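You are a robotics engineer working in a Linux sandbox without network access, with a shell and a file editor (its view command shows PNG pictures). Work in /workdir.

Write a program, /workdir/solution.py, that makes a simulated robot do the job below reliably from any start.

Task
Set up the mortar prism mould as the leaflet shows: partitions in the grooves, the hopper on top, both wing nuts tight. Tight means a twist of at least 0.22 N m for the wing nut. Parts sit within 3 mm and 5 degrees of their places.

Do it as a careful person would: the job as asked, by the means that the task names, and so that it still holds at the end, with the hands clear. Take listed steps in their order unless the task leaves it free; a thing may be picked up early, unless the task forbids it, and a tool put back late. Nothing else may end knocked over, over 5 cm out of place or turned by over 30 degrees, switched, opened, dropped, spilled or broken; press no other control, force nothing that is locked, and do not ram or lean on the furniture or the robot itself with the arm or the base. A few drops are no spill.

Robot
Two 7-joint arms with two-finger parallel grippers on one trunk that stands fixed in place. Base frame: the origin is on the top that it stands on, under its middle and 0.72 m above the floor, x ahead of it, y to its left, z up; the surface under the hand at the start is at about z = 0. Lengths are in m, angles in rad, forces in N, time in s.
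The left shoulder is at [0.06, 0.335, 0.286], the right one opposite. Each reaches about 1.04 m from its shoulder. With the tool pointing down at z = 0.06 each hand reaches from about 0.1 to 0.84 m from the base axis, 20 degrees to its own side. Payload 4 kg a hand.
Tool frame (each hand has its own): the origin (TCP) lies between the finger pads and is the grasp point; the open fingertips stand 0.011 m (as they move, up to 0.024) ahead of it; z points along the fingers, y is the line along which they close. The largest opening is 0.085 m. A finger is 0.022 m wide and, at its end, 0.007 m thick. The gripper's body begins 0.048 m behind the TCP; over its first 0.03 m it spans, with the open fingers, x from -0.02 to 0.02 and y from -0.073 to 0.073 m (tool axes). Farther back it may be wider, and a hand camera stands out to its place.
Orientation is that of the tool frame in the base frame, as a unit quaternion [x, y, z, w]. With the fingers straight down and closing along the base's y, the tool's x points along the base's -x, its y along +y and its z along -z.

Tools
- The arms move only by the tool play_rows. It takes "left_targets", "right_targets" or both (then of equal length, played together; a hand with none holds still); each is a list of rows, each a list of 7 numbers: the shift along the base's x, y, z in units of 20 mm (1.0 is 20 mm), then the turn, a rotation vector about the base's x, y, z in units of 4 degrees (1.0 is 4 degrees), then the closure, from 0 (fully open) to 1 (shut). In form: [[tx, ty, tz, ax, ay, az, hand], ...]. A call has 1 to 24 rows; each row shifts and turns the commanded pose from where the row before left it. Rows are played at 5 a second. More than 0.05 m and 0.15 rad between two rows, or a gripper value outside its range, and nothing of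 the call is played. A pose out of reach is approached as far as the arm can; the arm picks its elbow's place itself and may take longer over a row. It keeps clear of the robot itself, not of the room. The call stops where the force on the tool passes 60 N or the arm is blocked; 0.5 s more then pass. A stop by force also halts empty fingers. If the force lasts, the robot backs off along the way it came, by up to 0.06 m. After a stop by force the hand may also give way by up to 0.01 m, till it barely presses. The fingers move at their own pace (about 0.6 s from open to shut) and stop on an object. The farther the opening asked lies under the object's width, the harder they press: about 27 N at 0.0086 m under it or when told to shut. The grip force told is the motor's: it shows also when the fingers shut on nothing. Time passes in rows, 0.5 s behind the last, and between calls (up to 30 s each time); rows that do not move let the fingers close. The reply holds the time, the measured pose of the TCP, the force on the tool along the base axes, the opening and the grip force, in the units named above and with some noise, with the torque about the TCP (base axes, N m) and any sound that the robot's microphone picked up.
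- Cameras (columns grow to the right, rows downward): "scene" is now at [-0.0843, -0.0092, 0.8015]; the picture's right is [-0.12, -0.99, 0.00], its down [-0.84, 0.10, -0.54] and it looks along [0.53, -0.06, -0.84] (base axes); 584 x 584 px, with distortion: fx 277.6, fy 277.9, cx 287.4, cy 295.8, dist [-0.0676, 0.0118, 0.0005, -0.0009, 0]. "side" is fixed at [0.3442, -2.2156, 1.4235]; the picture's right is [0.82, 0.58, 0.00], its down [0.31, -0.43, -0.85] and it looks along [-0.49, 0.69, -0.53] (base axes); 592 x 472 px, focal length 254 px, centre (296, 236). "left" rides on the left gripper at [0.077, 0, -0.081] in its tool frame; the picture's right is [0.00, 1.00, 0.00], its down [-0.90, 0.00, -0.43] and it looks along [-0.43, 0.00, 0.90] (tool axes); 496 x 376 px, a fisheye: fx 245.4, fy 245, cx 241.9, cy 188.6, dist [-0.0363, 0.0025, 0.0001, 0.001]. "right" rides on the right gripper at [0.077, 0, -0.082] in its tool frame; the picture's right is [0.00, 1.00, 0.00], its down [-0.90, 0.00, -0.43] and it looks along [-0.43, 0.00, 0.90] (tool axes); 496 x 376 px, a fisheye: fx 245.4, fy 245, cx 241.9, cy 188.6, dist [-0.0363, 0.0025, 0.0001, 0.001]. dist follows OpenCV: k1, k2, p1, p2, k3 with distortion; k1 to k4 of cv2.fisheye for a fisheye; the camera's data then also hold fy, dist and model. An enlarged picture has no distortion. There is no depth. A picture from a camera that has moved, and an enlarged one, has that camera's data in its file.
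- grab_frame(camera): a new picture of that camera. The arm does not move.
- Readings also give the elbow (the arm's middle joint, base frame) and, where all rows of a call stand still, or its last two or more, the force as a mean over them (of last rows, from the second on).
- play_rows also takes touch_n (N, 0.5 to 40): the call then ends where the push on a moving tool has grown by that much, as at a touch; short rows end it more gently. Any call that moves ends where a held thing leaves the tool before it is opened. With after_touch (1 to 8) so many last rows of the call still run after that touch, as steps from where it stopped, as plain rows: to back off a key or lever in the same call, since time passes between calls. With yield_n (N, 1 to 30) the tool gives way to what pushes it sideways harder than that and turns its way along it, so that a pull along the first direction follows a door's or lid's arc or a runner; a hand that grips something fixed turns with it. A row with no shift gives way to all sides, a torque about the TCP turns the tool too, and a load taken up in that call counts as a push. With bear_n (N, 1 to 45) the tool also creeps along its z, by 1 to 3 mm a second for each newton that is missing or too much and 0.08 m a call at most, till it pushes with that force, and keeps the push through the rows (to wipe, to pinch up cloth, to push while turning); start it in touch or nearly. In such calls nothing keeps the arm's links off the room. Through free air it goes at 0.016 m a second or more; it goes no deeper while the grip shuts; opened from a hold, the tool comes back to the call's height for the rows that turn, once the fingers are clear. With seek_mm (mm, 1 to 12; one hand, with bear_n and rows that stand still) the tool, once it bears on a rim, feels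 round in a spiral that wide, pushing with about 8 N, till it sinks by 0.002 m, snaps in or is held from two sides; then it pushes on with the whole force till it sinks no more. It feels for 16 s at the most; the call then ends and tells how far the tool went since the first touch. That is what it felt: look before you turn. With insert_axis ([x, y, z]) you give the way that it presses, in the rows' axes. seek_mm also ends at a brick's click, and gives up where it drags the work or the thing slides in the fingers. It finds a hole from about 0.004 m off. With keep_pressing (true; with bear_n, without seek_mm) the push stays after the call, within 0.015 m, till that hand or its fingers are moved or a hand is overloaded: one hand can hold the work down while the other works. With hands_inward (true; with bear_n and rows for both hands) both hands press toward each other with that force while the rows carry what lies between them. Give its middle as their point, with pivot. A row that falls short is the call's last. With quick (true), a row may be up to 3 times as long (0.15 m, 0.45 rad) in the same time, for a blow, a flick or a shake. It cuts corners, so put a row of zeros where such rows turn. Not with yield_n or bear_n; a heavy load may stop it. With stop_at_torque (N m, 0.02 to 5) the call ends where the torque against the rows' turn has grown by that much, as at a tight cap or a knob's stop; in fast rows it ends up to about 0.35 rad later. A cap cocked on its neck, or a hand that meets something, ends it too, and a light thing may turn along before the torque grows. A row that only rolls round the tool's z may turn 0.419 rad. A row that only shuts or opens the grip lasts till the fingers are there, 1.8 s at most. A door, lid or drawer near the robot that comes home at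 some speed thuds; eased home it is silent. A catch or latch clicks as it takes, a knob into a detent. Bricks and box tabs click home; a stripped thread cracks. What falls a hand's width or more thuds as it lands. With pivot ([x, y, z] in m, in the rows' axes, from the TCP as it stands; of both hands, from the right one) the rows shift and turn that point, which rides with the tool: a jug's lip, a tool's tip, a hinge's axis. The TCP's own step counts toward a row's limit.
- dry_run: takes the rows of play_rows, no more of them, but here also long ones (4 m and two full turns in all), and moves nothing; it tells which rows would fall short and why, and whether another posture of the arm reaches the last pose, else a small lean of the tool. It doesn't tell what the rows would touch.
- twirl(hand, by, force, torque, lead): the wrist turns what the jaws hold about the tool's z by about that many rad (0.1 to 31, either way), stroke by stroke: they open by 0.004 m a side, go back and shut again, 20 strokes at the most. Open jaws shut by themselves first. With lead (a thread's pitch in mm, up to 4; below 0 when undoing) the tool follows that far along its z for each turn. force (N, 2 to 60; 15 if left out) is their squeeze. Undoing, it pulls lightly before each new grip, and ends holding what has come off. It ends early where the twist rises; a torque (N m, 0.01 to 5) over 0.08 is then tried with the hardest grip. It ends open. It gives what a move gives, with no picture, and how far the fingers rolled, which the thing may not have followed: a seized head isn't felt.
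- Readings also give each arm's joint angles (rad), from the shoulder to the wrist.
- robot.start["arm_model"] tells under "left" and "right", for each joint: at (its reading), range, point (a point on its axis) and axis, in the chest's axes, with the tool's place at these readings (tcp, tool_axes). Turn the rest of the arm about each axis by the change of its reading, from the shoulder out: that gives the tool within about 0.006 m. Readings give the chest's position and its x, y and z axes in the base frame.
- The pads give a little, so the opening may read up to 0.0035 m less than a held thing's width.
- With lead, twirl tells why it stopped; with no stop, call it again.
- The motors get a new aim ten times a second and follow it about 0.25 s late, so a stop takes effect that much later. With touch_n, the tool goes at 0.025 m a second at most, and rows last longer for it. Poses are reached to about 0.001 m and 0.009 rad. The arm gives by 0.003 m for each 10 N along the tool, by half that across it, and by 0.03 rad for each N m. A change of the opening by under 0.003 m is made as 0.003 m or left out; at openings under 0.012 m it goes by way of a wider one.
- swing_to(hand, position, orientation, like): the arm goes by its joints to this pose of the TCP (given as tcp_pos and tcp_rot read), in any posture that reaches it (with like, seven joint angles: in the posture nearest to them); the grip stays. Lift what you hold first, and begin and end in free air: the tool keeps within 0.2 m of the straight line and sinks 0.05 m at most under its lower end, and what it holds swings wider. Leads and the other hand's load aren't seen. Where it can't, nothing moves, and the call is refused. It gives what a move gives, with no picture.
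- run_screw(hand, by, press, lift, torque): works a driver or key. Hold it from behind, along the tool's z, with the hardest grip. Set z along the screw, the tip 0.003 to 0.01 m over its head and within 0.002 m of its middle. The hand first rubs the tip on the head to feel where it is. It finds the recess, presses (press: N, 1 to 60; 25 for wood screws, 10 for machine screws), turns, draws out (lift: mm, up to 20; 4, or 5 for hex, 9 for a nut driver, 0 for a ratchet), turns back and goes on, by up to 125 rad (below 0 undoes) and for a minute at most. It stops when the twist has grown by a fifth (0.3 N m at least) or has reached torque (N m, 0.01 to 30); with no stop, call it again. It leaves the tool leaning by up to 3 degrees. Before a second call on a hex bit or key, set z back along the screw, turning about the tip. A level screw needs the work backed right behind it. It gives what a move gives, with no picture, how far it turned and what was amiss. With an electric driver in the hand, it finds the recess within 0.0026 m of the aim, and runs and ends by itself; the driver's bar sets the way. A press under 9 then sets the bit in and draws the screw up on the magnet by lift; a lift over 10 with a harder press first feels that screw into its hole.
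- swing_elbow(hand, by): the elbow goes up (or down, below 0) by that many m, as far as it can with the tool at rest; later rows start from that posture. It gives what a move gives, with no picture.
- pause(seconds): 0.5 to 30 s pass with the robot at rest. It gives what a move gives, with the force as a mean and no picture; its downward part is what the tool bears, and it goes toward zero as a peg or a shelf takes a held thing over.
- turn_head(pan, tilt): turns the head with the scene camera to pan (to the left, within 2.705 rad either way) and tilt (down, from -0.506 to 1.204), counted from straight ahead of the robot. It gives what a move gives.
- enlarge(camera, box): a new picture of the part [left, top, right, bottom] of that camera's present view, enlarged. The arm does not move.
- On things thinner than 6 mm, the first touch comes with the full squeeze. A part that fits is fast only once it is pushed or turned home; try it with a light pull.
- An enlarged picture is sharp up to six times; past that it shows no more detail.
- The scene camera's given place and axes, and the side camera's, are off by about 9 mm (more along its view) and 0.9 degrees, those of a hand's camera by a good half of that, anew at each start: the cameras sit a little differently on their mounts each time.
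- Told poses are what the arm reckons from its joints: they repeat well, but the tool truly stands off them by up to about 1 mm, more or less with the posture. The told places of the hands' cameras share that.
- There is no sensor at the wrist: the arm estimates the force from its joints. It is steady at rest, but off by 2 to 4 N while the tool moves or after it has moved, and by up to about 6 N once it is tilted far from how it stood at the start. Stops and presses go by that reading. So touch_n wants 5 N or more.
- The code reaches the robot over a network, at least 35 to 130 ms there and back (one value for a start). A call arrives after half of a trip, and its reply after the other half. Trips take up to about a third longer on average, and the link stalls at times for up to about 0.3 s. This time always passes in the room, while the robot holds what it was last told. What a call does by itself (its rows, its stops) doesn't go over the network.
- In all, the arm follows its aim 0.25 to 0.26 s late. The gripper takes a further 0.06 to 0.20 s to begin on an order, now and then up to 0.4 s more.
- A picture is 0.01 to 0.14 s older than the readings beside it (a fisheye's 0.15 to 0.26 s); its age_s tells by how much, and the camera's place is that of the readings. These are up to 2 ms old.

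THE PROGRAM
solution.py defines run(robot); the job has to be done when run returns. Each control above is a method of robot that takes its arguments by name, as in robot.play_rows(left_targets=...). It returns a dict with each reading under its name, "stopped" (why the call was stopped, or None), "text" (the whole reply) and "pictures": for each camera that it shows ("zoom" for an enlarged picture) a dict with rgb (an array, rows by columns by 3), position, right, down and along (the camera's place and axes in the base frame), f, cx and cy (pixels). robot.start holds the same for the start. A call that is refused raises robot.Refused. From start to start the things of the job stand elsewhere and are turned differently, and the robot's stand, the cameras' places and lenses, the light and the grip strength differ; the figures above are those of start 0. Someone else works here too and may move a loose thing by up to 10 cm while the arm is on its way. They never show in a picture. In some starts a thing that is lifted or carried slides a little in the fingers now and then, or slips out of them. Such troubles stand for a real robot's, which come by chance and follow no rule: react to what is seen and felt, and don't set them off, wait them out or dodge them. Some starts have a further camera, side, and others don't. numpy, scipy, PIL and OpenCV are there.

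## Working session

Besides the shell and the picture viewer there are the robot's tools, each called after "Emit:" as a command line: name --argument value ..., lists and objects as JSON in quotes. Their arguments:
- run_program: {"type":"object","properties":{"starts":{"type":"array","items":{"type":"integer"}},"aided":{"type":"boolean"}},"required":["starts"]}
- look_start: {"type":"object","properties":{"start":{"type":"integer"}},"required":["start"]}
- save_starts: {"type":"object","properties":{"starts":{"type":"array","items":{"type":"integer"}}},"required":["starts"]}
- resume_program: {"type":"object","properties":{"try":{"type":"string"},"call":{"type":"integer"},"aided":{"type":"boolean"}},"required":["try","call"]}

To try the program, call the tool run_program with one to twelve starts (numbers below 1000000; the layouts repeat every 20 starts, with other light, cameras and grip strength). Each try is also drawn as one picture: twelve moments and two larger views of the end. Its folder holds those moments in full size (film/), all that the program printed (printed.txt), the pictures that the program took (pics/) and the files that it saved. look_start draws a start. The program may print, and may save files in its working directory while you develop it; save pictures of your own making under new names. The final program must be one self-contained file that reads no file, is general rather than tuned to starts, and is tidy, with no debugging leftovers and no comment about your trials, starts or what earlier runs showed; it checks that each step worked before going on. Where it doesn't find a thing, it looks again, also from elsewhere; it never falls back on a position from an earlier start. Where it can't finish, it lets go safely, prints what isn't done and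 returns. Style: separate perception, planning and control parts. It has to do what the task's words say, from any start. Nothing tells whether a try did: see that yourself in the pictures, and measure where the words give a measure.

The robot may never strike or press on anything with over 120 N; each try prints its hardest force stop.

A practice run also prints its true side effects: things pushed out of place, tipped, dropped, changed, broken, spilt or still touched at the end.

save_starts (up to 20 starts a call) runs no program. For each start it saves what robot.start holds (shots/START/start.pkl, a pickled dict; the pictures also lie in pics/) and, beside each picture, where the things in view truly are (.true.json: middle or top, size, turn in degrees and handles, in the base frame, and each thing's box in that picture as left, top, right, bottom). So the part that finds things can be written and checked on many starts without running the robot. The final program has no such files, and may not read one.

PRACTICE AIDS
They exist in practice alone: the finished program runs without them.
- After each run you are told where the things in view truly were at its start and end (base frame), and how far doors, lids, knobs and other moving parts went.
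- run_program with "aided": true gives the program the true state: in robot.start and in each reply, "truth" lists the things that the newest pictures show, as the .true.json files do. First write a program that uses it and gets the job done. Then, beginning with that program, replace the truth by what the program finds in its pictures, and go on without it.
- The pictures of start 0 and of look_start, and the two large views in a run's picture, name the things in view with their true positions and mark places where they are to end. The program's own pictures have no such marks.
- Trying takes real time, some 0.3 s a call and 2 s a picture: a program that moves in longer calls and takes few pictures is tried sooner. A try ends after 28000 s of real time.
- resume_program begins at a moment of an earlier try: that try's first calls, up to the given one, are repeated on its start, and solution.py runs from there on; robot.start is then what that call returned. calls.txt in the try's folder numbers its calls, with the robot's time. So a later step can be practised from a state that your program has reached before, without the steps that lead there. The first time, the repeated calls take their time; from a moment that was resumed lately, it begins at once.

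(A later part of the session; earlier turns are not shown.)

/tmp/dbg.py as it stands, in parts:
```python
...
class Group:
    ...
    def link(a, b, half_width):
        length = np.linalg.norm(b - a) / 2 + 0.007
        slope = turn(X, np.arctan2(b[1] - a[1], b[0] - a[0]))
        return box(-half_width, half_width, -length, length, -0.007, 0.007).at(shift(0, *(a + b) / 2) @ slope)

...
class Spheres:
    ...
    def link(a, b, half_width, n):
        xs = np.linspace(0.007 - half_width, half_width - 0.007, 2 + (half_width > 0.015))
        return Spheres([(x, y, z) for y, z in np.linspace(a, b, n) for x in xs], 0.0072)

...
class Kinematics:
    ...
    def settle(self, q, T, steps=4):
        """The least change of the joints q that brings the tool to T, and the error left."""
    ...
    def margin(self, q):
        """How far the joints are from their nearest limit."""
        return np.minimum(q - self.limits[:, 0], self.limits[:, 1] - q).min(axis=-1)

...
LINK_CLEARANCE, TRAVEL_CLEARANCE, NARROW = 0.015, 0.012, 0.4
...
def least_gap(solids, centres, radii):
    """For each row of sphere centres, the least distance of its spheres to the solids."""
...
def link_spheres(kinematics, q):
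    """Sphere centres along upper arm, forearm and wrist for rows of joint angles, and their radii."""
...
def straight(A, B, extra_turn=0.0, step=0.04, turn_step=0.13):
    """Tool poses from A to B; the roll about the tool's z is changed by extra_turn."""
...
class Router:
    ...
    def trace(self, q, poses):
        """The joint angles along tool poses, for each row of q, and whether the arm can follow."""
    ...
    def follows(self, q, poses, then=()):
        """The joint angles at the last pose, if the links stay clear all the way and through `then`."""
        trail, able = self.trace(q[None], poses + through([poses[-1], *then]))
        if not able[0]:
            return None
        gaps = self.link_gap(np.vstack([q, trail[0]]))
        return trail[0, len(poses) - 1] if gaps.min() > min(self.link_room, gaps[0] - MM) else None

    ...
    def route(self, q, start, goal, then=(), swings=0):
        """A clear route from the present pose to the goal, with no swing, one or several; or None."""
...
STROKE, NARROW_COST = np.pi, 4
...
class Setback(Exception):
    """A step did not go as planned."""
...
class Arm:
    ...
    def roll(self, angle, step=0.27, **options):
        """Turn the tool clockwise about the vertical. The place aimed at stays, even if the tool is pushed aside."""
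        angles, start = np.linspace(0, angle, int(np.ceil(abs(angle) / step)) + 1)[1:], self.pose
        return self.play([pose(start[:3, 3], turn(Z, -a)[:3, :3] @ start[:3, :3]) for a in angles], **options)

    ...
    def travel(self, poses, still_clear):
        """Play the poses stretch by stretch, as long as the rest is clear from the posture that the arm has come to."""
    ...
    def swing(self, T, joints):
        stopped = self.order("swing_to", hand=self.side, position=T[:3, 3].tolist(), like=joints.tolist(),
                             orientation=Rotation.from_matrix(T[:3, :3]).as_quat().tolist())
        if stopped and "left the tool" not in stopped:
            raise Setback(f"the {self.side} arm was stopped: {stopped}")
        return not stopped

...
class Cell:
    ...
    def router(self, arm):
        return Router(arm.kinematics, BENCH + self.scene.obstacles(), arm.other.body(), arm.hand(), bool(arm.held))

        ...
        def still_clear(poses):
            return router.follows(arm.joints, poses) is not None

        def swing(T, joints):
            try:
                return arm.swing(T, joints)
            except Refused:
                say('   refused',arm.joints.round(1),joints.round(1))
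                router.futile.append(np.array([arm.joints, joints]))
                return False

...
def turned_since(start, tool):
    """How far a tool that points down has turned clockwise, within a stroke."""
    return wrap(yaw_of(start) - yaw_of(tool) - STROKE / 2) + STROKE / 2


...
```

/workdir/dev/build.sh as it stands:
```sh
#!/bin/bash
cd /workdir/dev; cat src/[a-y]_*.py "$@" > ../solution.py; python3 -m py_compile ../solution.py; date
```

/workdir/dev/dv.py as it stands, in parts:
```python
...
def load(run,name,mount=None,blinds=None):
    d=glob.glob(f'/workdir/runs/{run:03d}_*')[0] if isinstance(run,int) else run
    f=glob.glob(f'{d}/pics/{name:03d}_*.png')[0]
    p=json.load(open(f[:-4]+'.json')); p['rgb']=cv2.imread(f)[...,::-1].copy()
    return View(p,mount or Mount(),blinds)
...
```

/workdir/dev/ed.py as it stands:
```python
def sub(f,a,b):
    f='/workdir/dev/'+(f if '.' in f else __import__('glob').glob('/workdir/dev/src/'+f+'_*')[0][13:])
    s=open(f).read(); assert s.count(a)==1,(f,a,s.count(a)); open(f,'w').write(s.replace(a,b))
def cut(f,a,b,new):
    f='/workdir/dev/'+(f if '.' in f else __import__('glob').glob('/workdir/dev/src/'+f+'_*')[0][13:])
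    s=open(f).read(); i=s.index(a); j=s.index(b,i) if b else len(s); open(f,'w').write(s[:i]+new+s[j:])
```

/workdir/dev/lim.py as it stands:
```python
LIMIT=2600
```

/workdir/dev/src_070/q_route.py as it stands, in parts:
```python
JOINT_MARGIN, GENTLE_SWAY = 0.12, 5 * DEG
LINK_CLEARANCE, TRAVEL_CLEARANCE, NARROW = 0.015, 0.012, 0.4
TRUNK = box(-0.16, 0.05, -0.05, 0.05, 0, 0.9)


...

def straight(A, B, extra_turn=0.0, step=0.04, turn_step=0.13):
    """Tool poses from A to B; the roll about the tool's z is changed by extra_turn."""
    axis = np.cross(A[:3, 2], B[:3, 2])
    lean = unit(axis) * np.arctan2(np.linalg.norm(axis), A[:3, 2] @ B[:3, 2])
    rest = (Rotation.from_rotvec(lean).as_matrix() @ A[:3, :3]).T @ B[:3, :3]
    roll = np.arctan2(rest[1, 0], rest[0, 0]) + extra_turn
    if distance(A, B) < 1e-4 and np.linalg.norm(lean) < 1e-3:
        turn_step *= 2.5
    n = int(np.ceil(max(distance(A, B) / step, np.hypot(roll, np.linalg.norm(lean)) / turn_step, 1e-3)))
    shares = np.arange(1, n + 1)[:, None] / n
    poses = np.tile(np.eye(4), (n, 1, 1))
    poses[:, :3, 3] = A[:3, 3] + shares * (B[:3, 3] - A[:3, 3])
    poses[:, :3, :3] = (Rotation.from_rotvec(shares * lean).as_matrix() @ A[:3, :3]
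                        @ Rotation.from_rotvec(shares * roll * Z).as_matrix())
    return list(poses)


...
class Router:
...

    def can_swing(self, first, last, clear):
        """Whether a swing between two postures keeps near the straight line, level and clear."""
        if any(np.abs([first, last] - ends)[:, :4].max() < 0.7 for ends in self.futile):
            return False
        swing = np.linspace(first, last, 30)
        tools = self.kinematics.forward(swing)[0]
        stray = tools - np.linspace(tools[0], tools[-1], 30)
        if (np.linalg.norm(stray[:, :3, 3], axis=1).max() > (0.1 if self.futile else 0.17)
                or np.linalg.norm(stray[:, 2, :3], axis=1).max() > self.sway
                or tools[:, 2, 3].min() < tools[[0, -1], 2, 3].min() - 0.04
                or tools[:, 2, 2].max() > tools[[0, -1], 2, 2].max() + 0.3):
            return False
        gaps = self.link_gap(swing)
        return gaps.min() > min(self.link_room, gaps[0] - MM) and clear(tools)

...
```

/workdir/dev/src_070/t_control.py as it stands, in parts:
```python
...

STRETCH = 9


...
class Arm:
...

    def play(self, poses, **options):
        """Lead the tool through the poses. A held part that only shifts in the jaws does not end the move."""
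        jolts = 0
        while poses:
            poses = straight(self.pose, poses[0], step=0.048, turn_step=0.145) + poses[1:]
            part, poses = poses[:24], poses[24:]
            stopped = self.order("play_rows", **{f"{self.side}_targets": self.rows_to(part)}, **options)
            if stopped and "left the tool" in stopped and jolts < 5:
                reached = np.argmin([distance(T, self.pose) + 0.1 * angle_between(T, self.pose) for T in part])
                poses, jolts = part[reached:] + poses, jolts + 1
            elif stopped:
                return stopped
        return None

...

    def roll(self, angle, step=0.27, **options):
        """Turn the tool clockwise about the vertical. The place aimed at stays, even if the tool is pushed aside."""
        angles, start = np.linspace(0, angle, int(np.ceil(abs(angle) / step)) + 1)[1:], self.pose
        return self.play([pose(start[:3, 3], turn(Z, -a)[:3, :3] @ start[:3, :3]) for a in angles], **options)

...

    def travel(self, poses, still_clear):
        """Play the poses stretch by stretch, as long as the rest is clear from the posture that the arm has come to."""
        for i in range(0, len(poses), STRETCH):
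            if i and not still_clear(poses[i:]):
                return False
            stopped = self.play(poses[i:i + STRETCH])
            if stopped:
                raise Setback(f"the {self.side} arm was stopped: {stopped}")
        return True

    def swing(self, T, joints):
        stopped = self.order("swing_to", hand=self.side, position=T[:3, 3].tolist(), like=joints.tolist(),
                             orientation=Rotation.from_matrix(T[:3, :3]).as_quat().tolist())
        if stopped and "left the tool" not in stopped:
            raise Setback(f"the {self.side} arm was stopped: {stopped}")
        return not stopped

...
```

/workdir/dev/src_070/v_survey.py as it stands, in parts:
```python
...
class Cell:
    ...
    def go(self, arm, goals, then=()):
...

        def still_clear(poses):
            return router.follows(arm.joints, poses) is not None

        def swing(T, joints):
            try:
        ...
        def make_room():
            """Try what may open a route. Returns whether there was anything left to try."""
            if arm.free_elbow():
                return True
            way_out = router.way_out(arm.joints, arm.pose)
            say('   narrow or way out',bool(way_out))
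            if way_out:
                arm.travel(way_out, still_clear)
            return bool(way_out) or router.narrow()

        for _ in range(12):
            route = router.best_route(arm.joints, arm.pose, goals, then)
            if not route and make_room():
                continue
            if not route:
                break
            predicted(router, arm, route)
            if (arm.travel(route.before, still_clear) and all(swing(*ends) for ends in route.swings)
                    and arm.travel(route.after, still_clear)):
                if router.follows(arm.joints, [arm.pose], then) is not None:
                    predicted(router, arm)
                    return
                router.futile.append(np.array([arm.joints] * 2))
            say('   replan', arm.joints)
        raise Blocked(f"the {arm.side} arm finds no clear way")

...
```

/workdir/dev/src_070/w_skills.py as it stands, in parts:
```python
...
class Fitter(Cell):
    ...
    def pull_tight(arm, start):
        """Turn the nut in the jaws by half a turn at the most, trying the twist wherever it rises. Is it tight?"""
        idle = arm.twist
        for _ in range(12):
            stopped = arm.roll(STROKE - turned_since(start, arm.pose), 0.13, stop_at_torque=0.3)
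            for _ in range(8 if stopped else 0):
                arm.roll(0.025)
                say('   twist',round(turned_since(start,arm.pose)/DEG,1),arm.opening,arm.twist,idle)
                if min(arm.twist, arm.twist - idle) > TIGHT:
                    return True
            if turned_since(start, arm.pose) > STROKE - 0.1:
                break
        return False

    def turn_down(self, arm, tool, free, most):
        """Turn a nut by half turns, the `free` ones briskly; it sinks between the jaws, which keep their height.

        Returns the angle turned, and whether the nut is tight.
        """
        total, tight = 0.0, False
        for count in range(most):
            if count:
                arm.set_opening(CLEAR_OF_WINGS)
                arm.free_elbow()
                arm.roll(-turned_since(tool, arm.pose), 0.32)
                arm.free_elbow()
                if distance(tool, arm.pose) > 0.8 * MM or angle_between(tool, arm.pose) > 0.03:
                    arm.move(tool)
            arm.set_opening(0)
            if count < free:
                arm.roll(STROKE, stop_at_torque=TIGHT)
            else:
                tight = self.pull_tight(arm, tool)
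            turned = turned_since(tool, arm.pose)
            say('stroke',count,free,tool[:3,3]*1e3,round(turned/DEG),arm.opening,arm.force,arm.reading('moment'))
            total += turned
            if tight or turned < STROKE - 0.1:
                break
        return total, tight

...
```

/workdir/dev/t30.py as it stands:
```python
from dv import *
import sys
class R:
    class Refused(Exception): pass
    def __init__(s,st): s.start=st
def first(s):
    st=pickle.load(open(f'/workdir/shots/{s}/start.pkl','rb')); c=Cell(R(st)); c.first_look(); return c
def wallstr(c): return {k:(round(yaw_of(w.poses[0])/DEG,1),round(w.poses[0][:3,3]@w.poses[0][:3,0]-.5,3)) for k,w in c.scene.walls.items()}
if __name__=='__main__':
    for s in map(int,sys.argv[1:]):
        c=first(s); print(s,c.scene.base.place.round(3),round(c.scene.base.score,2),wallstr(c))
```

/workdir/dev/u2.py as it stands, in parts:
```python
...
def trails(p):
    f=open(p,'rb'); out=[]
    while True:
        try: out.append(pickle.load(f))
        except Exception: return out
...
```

```bash
cd /workdir/dev; export OMP_NUM_THREADS=1; cat ed.py; cat > e1.py <<'E'
from ed import *
sub('q','''LINK_CLEARANCE, TRAVEL_CLEARANCE, NARROW = 0.015, 0.012, 0.4
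''','''LINK_CLEARANCE, TRAVEL_CLEARANCE, NARROW = 0.015, 0.012, 0.4
LONG_STRETCH, SHORT_STRETCH = 9, 3
''')
sub('q','''def straight(A, B, extra_turn=0.0, step=0.04, turn_step=0.13):
    """Tool poses from A to B; the roll about the tool's z is changed by extra_turn."""''','''def straight(A, B, extra_turn=0.0, step=0.04, turn_step=0.13, least=1):
    """At least so many tool poses from A to B; the roll about the tool's z is changed by extra_turn."""''')
sub('q','''/ turn_step, 1e-3)))''','''/ turn_step, least)))''')
sub('q','''    def can_swing(self, first, last, clear):''','''    def stretch(self, q, poses):
        """How many of the poses to play before the next check: few near things, or near the joints' limits."""
        trail = self.trace(q[None], poses[:LONG_STRETCH])[0][0]
        centres, radii, _ = link_spheres(self.kinematics, trail)
        roomy = least_gap(self.solids, centres[:, :10], radii[:10]).min() > 3 * LINK_CLEARANCE
        return LONG_STRETCH if roomy and self.kinematics.margin(trail).min() > 0.3 else SHORT_STRETCH

    def can_swing(self, first, last, clear):''')
sub('t','''STRETCH = 9
''','''JOINT_STEP = 0.17  # in one row; where a joint has to turn faster, the elbow goes astray
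''')
sub('t','''    def play(self, poses, **options):''','''    def paced(self, poses):
        """The poses, with more between them where a row would be too long for the tool or for a joint."""
        joints, paced = self.joints[None], [self.pose]
        for T in poses:
            before, joints = joints, self.kinematics.settle(joints, T, 2)[0]
            rows = np.clip(np.abs(joints - before).max() / JOINT_STEP, 1, 4)
            paced += straight(paced[-1], T, step=0.048, turn_step=0.145, least=rows)
        return paced[1:]

    def play(self, poses, **options):''')
sub('t','''            poses = straight(self.pose, poses[0], step=0.048, turn_step=0.145) + poses[1:]
''','''            poses = self.paced(poses)
''')
sub('t','''def roll(self, angle, step=0.27, **options):''','''def roll(self, angle, step=JOINT_STEP, **options):''')
cut('t','''    def travel(self, poses, still_clear):''','''    def swing(self, T, joints):''','''    def travel(self, poses, router):
        """Play the poses stretch by stretch, as long as the rest is clear from the posture that the arm has come to."""
        while poses:
            count = router.stretch(self.joints, poses)
            stopped, poses = self.play(poses[:count]), poses[count:]
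            if stopped:
                raise Setback(f"the {self.side} arm was stopped: {stopped}")
            if poses and router.follows(self.joints, poses) is None:
                return False
        return True

''')
sub('v','''        def still_clear(poses):
            return router.follows(arm.joints, poses) is not None

''','')
sub('v','arm.travel(way_out, still_clear)','arm.travel(way_out, router)')
sub('v','''            if (arm.travel(route.before, still_clear) and all(swing(*ends) for ends in route.swings)
                    and arm.travel(route.after, still_clear)):''','''            if (arm.travel(route.before, router) and all(swing(*ends) for ends in route.swings)
                    and arm.travel(route.after, router)):''')
sub('w','arm.roll(-turned_since(tool, arm.pose), 0.32)','arm.roll(-turned_since(tool, arm.pose))')
E
python3 e1.py; diff -r src src_070 | head -150; grep -n "STROKE *=\|STROKE, \|def stroke" -A2 src/s_plan.py | head -20
```

```text
def sub(f,a,b):
    f='/workdir/dev/'+(f if '.' in f else __import__('glob').glob('/workdir/dev/src/'+f+'_*')[0][13:])
    s=open(f).read(); assert s.count(a)==1,(f,a,s.count(a)); open(f,'w').write(s.replace(a,b))
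def cut(f,a,b,new):
    f='/workdir/dev/'+(f if '.' in f else __import__('glob').glob('/workdir/dev/src/'+f+'_*')[0][13:])
    s=open(f).read(); i=s.index(a); j=s.index(b,i) if b else len(s); open(f,'w').write(s[:i]+new+s[j:])
diff -r src/q_route.py src_070/q_route.py
5d4
< LONG_STRETCH, SHORT_STRETCH = 9, 3
48,49c47,48
< def straight(A, B, extra_turn=0.0, step=0.04, turn_step=0.13, least=1):
<     """At least so many tool poses from A to B; the roll about the tool's z is changed by extra_turn."""
---
> def straight(A, B, extra_turn=0.0, step=0.04, turn_step=0.13):
>     """Tool poses from A to B; the roll about the tool's z is changed by extra_turn."""
56c55
<     n = int(np.ceil(max(distance(A, B) / step, np.hypot(roll, np.linalg.norm(lean)) / turn_step, least)))
---
>     n = int(np.ceil(max(distance(A, B) / step, np.hypot(roll, np.linalg.norm(lean)) / turn_step, 1e-3)))
155,161d153
< 
<     def stretch(self, q, poses):
<         """How many of the poses to play before the next check: few near things, or near the joints' limits."""
<         trail = self.trace(q[None], poses[:LONG_STRETCH])[0][0]
<         centres, radii, _ = link_spheres(self.kinematics, trail)
<         roomy = least_gap(self.solids, centres[:, :10], radii[:10]).min() > 3 * LINK_CLEARANCE
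<         return LONG_STRETCH if roomy and self.kinematics.margin(trail).min() > 0.3 else SHORT_STRETCH
diff -r src/t_control.py src_070/t_control.py
7c7
< JOINT_STEP = 0.17  # in one row; where a joint has to turn faster, the elbow goes astray
---
> STRETCH = 9
113,121d112
<     def paced(self, poses):
<         """The poses, with more between them where a row would be too long for the tool or for a joint."""
<         joints, paced = self.joints[None], [self.pose]
<         for T in poses:
<             before, joints = joints, self.kinematics.settle(joints, T, 2)[0]
<             rows = np.clip(np.abs(joints - before).max() / JOINT_STEP, 1, 4)
<             paced += straight(paced[-1], T, step=0.048, turn_step=0.145, least=rows)
<         return paced[1:]
< 
126c117
<             poses = self.paced(poses)
---
>             poses = straight(self.pose, poses[0], step=0.048, turn_step=0.145) + poses[1:]
147c138
<     def roll(self, angle, step=JOINT_STEP, **options):
---
>     def roll(self, angle, step=0.27, **options):
160c151
<     def travel(self, poses, router):
---
>     def travel(self, poses, still_clear):
162,164c153,156
<         while poses:
<             count = router.stretch(self.joints, poses)
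<             stopped, poses = self.play(poses[:count]), poses[count:]
---
>         for i in range(0, len(poses), STRETCH):
>             if i and not still_clear(poses[i:]):
>                 return False
>             stopped = self.play(poses[i:i + STRETCH])
167,168d158
<             if poses and router.follows(self.joints, poses) is None:
<                 return False
diff -r src/v_survey.py src_070/v_survey.py
39a40,42
>         def still_clear(poses):
>             return router.follows(arm.joints, poses) is not None
> 
55c58
<                 arm.travel(way_out, router)
---
>                 arm.travel(way_out, still_clear)
65,66c68,69
<             if (arm.travel(route.before, router) and all(swing(*ends) for ends in route.swings)
<                     and arm.travel(route.after, router)):
---
>             if (arm.travel(route.before, still_clear) and all(swing(*ends) for ends in route.swings)
>                     and arm.travel(route.after, still_clear)):
diff -r src/w_skills.py src_070/w_skills.py
401c401
<                 arm.roll(-turned_since(tool, arm.pose))
---
>                 arm.roll(-turned_since(tool, arm.pose), 0.32)
10:STROKE, NARROW_COST = np.pi, 4
11-MOST_LEAN, OFFER_TILT, HANDS_APART = 58 * DEG, 45 * DEG, 8 * MM
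12-
--
22:def stroke(tool):
23-    """The poses through which the tool turns a nut, with some to spare."""
24-    return [tool @ turn(Z, share * STROKE) for share in (0.55, 1.1)]
```

```bash
cd /workdir/dev; export OMP_NUM_THREADS=1; cat > e2.py <<'E'
from ed import *
sub('t','def roll(self, angle, step=JOINT_STEP, **options):','def roll(self, angle, **options):')
sub('t','int(np.ceil(abs(angle) / step)) + 1)','int(np.ceil(abs(angle) / 0.135)) + 1)')
sub('w','arm.roll(STROKE - turned_since(start, arm.pose), 0.13, stop_at_torque=0.3)','arm.roll(STROKE - turned_since(start, arm.pose), stop_at_torque=0.3)')
sub('w','the `free` ones briskly;','the `free` ones at one go;')
E
python3 e2.py; cat > u6.py <<'E'
from t30 import *
c=first(0); a=c.left
f=open('../runs/074_start413/trails.pkl','rb'); n=0;t0=time.time(); ch=0
while True:
    try: s,q,T,P=pickle.load(f)
    except EOFError: break
    a=getattr(c,s); r=c.link.readings; r[s+'_joint angles']=q; r[s+'_tcp_pos']=T[:3,3]; r[s+'_tcp_rot']=Rotation.from_matrix(T[:3,:3]).as_quat()
    p=a.paced(list(P)); n+=1
    assert np.allclose(p[-1],P[-1],atol=1e-6)
    k=c.router(a).stretch(q,list(P))
    if len(p)!=len(P) or k==3: print(n,s,len(P),len(p),k,len(a.paced(p)))
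print(n,time.time()-t0)
E
python3 u6.py; ./build.sh hooks.py lim.py
```

```text
1 left 9 9 3 9
2 left 9 9 3 9
3 left 5 5 3 5
4 right 7 7 3 7
5 right 7 8 3 8
6 right 5 10 9 10
18 left 6 8 3 8
19 left 3 3 3 3
20 left 1 1 3 1
21 left 1 1 3 1
22 left 9 9 3 9
26 left 6 6 3 6
28 right 6 7 9 7
45 left 9 9 3 9
46 left 9 9 3 9
47 left 9 9 3 9
49 left 2 2 3 2
64 left 9 15 3 15
65 left 2 2 3 2
66 left 4 4 3 4
67 left 4 6 3 6
68 left 4 6 3 6
69 left 1 1 3 1
70 left 8 8 3 8
71 left 2 2 3 2
72 left 5 5 3 5
73 left 2 2 3 2
74 left 9 9 3 9
88 left 4 4 3 4
89 left 4 6 3 6
90 left 4 6 3 6
91 left 1 2 3 2
92 left 8 8 3 8
93 left 2 2 3 2
94 left 5 5 3 5
95 left 2 2 3 2
112 left 4 5 9 5
115 left 8 8 3 8
116 left 3 3 3 3
117 left 4 4 3 4
118 left 2 2 3 2
121 2.007868528366089
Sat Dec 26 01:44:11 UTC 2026
```

Emit:
run_program --starts '[413,102,106,151,141,131]'

```text
start 413: the program ran to its end; ended at 1328 s after 765 calls; force stops 0; side effects: none; picture: runs/075_start413/film.png
truly, at the start (base frame, m): partition plate middle [0.338, 0.318, 0.025], turned 0.0 degrees; partition plate middle [0.418, 0.357, 0.02], turned 171.0 degrees; partition plate middle [0.338, 0.23, 0.025], turned 0.0 degrees; partition plate middle [0.338, 0.186, 0.025], turned 0.0 degrees; grooved end plate middle [0.481, 0.206, 0.02], turned -166.0 degrees; grooved end plate middle [0.338, 0.098, 0.025], turned -90.0 degrees; filling hopper middle [0.426, -0.358, 0.014], turned -3.0 degrees; clamp sleeve middle [0.487, -0.169, 0.013], turned 112.0 degrees; clamp sleeve middle [0.458, -0.243, 0.013], turned 45.0 degrees; wing nut middle [0.459, -0.049, 0.009], turned -174.0 degrees; wing nut middle [0.457, -0.103, 0.009], turned -84.0 degrees; leaflet middle [0.642, -0.01,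 0.133], turned -88.0 degrees; steel roller middle [0.451, -0.555, 0.021], turned -90.0 degrees
truly, at the end (base frame, m): partition plate middle [0.258, -0.093, 0.032], turned -90.0 degrees; partition plate middle [0.409, -0.093, 0.032], turned 90.0 degrees; partition plate middle [0.308, -0.092, 0.032], turned -90.0 degrees; partition plate middle [0.358, -0.093, 0.032], turned -90.0 degrees; grooved end plate middle [0.334, -0.005, 0.032], turned 91.0 degrees; grooved end plate middle [0.333, -0.179, 0.032], turned -90.0 degrees; filling hopper middle [0.333, -0.092, 0.066], turned 90.0 degrees; clamp sleeve middle [0.333, 0.036, 0.071], turned 141.0 degrees; clamp sleeve middle [0.332, -0.22, 0.071], turned 44.0 degrees; wing nut middle [0.333, 0.036, 0.096], turned 146.0 degrees; wing nut middle [0.333, -0.22, 0.097], turned 45.0 degrees; steel roller middle [0.295, -0.555, 0.021], turned -90.0 degrees; steel roller middle [0.295, -0.617, 0.021], turned -90.0 degrees; steel roller middle [0.451, -0.555, 0.021], turned -90.0 degrees; steel roller middle [0.451, -0.617, 0.021], turned -90.0 degrees; steel roller middle [0.295, -0.679, 0.021], turned -90.0 degrees
The mould is set up and both wing nuts are tight.

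start 102: the program ran to its end; ended at 1141 s after 711 calls; force stops 0; side effects: none; picture: runs/075_start102/film.png
truly, at the start (base frame, m): partition plate middle [0.39, 0.392, 0.02], turned 168.0 degrees; partition plate middle [0.518, 0.228, 0.02], turned -91.0 degrees; partition plate middle [0.338, 0.23, 0.025], turned 0.0 degrees; partition plate middle [0.338, 0.186, 0.025], turned 0.0 degrees; grooved end plate middle [0.338, 0.142, 0.025], turned -90.0 degrees; grooved end plate middle [0.338, 0.098, 0.025], turned -90.0 degrees; filling hopper middle [0.352, -0.32, 0.014], turned -3.0 degrees; clamp sleeve middle [0.446, -0.208, 0.013], turned 89.0 degrees; clamp sleeve middle [0.45, -0.09, 0.013], turned 137.0 degrees; wing nut middle [0.462, 0.064, 0.009], turned -98.0 degrees; wing nut middle [0.452, -0.025, 0.009], turned -73.0 degrees; leaflet middle [0.644, -0.101, 0.133], turned -89.0 degrees
truly, at the end (base frame, m): partition plate middle [0.408, -0.093, 0.032], turned 90.0 degrees; partition plate middle [0.359, -0.092, 0.032], turned -90.0 degrees; partition plate middle [0.258, -0.092, 0.032], turned -90.0 degrees; partition plate middle [0.308, -0.093, 0.032], turned -90.0 degrees; grooved end plate middle [0.334, -0.005, 0.032], turned 90.0 degrees; grooved end plate middle [0.333, -0.179, 0.032], turned -90.0 degrees; filling hopper middle [0.334, -0.092, 0.066], turned 90.0 degrees; clamp sleeve middle [0.334, 0.036, 0.071], turned 118.0 degrees; clamp sleeve middle [0.334, -0.22, 0.071], turned 135.0 degrees; wing nut middle [0.333, 0.036, 0.097], turned 136.0 degrees; wing nut middle [0.333, -0.22, 0.096], turned 173.0 degrees; steel roller middle [0.295, -0.555, 0.021], turned -90.0 degrees; steel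 roller middle [0.295, -0.617, 0.021], turned -90.0 degrees; steel roller middle [0.451, -0.555, 0.021], turned -90.0 degrees; steel roller middle [0.451, -0.617, 0.021], turned -90.0 degrees; steel roller middle [0.295, -0.679, 0.021], turned -90.0 degrees
The mould is set up and both wing nuts are tight.

start 106: the program ran to its end; ended at 1938 s after 987 calls; force stops 0; side effects: none; picture: runs/075_start106/film.png
truly, at the start (base frame, m): partition plate middle [0.288, 0.368, 0.025], turned 0.0 degrees; partition plate middle [0.264, 0.444, 0.02], turned 158.0 degrees; partition plate middle [0.457, 0.356, 0.02], turned -111.0 degrees; partition plate middle [0.29, 0.214, 0.025], turned 3.0 degrees; grooved end plate middle [0.33, 0.115, 0.02], turned 90.0 degrees; grooved end plate middle [0.346, 0.147, 0.025], turned 89.0 degrees; filling hopper middle [0.264, -0.324, 0.014], turned 0.0 degrees; clamp sleeve middle [0.417, 0.001, 0.013], turned 7.0 degrees; clamp sleeve middle [0.438, -0.167, 0.013], turned 134.0 degrees; wing nut middle [0.45, 0.067, 0.009], turned -60.0 degrees; wing nut middle [0.328, -0.206, 0.009], turned 168.0 degrees; leaflet middle [0.601, 0.019, 0.133], turned -89.0 degrees
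truly, at the end (base frame, m): partition plate middle [0.209, -0.042, 0.032], turned -90.0 degrees; partition plate middle [0.359, -0.042, 0.032], turned 90.0 degrees; partition plate middle [0.309, -0.043, 0.032], turned 90.0 degrees; partition plate middle [0.259, -0.042, 0.032], turned -90.0 degrees; grooved end plate middle [0.284, 0.045, 0.032], turned 90.0 degrees; grooved end plate middle [0.283, -0.129, 0.032], turned -90.0 degrees; filling hopper middle [0.283, -0.043, 0.066], turned 90.0 degrees; clamp sleeve middle [0.284, 0.086, 0.071], turned 7.0 degrees; clamp sleeve middle [0.284, -0.17, 0.071], turned 134.0 degrees; wing nut middle [0.283, 0.086, 0.097], turned -135.0 degrees; wing nut middle [0.283, -0.17, 0.096], turned -130.0 degrees; steel roller middle [0.245, -0.505, 0.021], turned -90.0 degrees; steel roller middle [0.245, -0.567, 0.021], turned -90.0 degrees; steel roller middle [0.401, -0.505, 0.021], turned -90.0 degrees; steel roller middle [0.401, -0.567, 0.021], turned -90.0 degrees; steel roller middle [0.245, -0.629, 0.021], turned -90.0 degrees
Setback: the hopper slipped out of the jaws.
Setback: the jaws do not close on the wing nut as planned.
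Setback: the wing nut slipped out of the jaws.
The mould is set up and both wing nuts are tight.

start 151: the program ran to its end; ended at 1892 s after 737 calls; force stops 0; side effects: none; picture: runs/075_start151/film.png
truly, at the start (base frame, m): partition plate middle [0.301, 0.565, 0.02], turned -180.0 degrees; partition plate middle [0.351, 0.623, 0.02], turned 12.0 degrees; partition plate middle [0.483, 0.447, 0.02], turned -120.0 degrees; partition plate middle [0.338, 0.386, 0.025], turned 0.0 degrees; grooved end plate middle [0.242, 0.43, 0.026], turned -90.0 degrees; grooved end plate middle [0.338, 0.298, 0.025], turned -90.0 degrees; filling hopper middle [0.258, -0.172, 0.014], turned -14.0 degrees; clamp sleeve middle [0.477, 0.19, 0.013], turned 85.0 degrees; clamp sleeve middle [0.188, 0.203, 0.013], turned 81.0 degrees; wing nut middle [0.473, 0.074, 0.009], turned -176.0 degrees; wing nut middle [0.462, 0.139, 0.009], turned -33.0 degrees; leaflet middle [0.643, 0.093, 0.133], turned -89.0 degrees
truly, at the end (base frame, m): partition plate middle [0.301, 0.565, 0.02], turned -180.0 degrees; partition plate middle [0.351, 0.623, 0.02], turned 12.0 degrees; partition plate middle [0.483, 0.447, 0.02], turned -120.0 degrees; partition plate middle [0.338, 0.386, 0.025], turned 0.0 degrees; grooved end plate middle [0.333, 0.108, 0.019], turned 93.0 degrees; grooved end plate middle [0.333, 0.021, 0.032], turned -89.0 degrees; filling hopper middle [0.256, -0.174, 0.014], turned -13.0 degrees; clamp sleeve middle [0.477, 0.19, 0.013], turned 85.0 degrees; clamp sleeve middle [0.188, 0.203, 0.013], turned 81.0 degrees; wing nut middle [0.473, 0.074, 0.009], turned -176.0 degrees; wing nut middle [0.462, 0.139, 0.009], turned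 -33.0 degrees; steel roller middle [0.295, -0.355, 0.021], turned -90.0 degrees; steel roller middle [0.295, -0.417, 0.021], turned -90.0 degrees; steel roller middle [0.451, -0.355, 0.021], turned -90.0 degrees; steel roller middle [0.451, -0.417, 0.021], turned -90.0 degrees; steel roller middle [0.295, -0.479, 0.021], turned -90.0 degrees
Setback: the jaws do not close on the end plate as planned.
Setback: the plate does not show in the hand that offers it.
Setback: a part had to be let go.
Setback: the plate does not show in the hand that offers it.
Setback: the end plate slipped out of the jaws.
Setback: the plate does not show in the hand that offers it.
Setback: no part for this step can be found and taken.
Setback: no part for this step can be found and taken.
Setback: the plate does not show in the hand that offers it.
Setback: the other hand cannot take the plate over.
Not done: end plate not in place, partition not in place, partition not in place, partition not in place, partition not in place, hopper not in place, sleeve not in place, sleeve not in place, wing nut not in place, wing nut not in place.

start 141: the program ran to its end; ended at 1863 s after 973 calls; force stops 0; side effects: none; picture: runs/075_start141/film.png
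truly, at the start (base frame, m): partition plate middle [0.288, 0.318, 0.025], turned 0.0 degrees; partition plate middle [0.221, 0.254, 0.025], turned -14.0 degrees; partition plate middle [0.223, 0.391, 0.02], turned -163.0 degrees; partition plate middle [0.419, 0.209, 0.023], turned -16.0 degrees; grooved end plate middle [0.288, 0.142, 0.025], turned -90.0 degrees; grooved end plate middle [0.288, 0.098, 0.025], turned -90.0 degrees; filling hopper middle [0.356, -0.428, 0.014], turned 176.0 degrees; clamp sleeve middle [0.41, 0.149, 0.013], turned 68.0 degrees; clamp sleeve middle [0.456, 0.129, 0.013], turned -154.0 degrees; wing nut middle [0.432, 0.003, 0.009], turned 96.0 degrees; wing nut middle [0.439, -0.069, 0.009], turned -108.0 degrees; leaflet middle [0.597, -0.042, 0.133], turned -90.0 degrees
truly, at the end (base frame, m): partition plate middle [0.208, -0.09, 0.032], turned -90.0 degrees; partition plate middle [0.258, -0.093, 0.032], turned -90.0 degrees; partition plate middle [0.358, -0.092, 0.032], turned 90.0 degrees; partition plate middle [0.308, -0.093, 0.032], turned -90.0 degrees; grooved end plate middle [0.283, -0.005, 0.032], turned 90.0 degrees; grooved end plate middle [0.284, -0.179, 0.032], turned -90.0 degrees; filling hopper middle [0.283, -0.091, 0.066], turned -90.0 degrees; clamp sleeve middle [0.283, -0.22, 0.071], turned 38.0 degrees; clamp sleeve middle [0.283, 0.035, 0.071], turned 176.0 degrees; wing nut middle [0.283, 0.036, 0.096], turned 143.0 degrees; wing nut middle [0.283, -0.22, 0.097], turned -90.0 degrees; steel roller middle [0.245, -0.555, 0.021], turned -90.0 degrees; steel roller middle [0.245, -0.617, 0.021], turned -90.0 degrees; steel roller middle [0.401, -0.555, 0.021], turned -90.0 degrees; steel roller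 middle [0.401, -0.617, 0.021], turned -90.0 degrees; steel roller middle [0.245, -0.679, 0.021], turned -90.0 degrees
Setback: the partition slipped out of the jaws.
Setback: the wing nut slipped out of the jaws.
The mould is set up and both wing nuts are tight.

start 131: the program ran to its end; ended at 2228 s after 1137 calls; force stops 0; side effects: none; picture: runs/075_start131/film.png
truly, at the start (base frame, m): partition plate middle [0.301, 0.565, 0.02], turned -180.0 degrees; partition plate middle [0.351, 0.623, 0.02], turned 12.0 degrees; partition plate middle [0.483, 0.447, 0.02], turned -120.0 degrees; partition plate middle [0.338, 0.386, 0.025], turned 0.0 degrees; grooved end plate middle [0.242, 0.43, 0.026], turned -90.0 degrees; grooved end plate middle [0.338, 0.298, 0.025], turned -90.0 degrees; filling hopper middle [0.258, -0.172, 0.014], turned -14.0 degrees; clamp sleeve middle [0.477, 0.19, 0.013], turned 85.0 degrees; clamp sleeve middle [0.188, 0.203, 0.013], turned 81.0 degrees; wing nut middle [0.473, 0.074, 0.009], turned -176.0 degrees; wing nut middle [0.462, 0.139, 0.009], turned -33.0 degrees; leaflet middle [0.643, 0.093, 0.133], turned -89.0 degrees
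truly, at the end (base frame, m): partition plate middle [0.308, 0.108, 0.032], turned 90.0 degrees; partition plate middle [0.408, 0.107, 0.032], turned -91.0 degrees; partition plate middle [0.358, 0.108, 0.032], turned 90.0 degrees; partition plate middle [0.258, 0.108, 0.032], turned -90.0 degrees; grooved end plate middle [0.333, 0.195, 0.032], turned 90.0 degrees; grooved end plate middle [0.332, 0.021, 0.032], turned -90.0 degrees; filling hopper middle [0.334, 0.108, 0.066], turned 90.0 degrees; clamp sleeve middle [0.334, 0.236, 0.071], turned 84.0 degrees; clamp sleeve middle [0.333, -0.02, 0.071], turned 50.0 degrees; wing nut middle [0.333, -0.02, 0.096], turned 65.0 degrees; wing nut middle [0.333, 0.236, 0.097], turned -45.0 degrees; steel roller middle [0.295, -0.355, 0.021], turned -90.0 degrees; steel roller middle [0.295, -0.417, 0.021], turned -90.0 degrees; steel roller middle [0.451, -0.355, 0.021], turned -90.0 degrees; steel roller middle [0.451, -0.417, 0.021], turned -90.0 degrees; steel roller middle [0.295, -0.479, 0.021], turned -90.0 degrees
Setback: the partition does not sit right.
Setback: the partition slipped out of the jaws.
Setback: the hopper slipped out of the jaws.
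Setback: the wing nut slipped out of the jaws.
Setback: the wing nut slipped out of the jaws.
The mould is set up and both wing nuts are tight.
```

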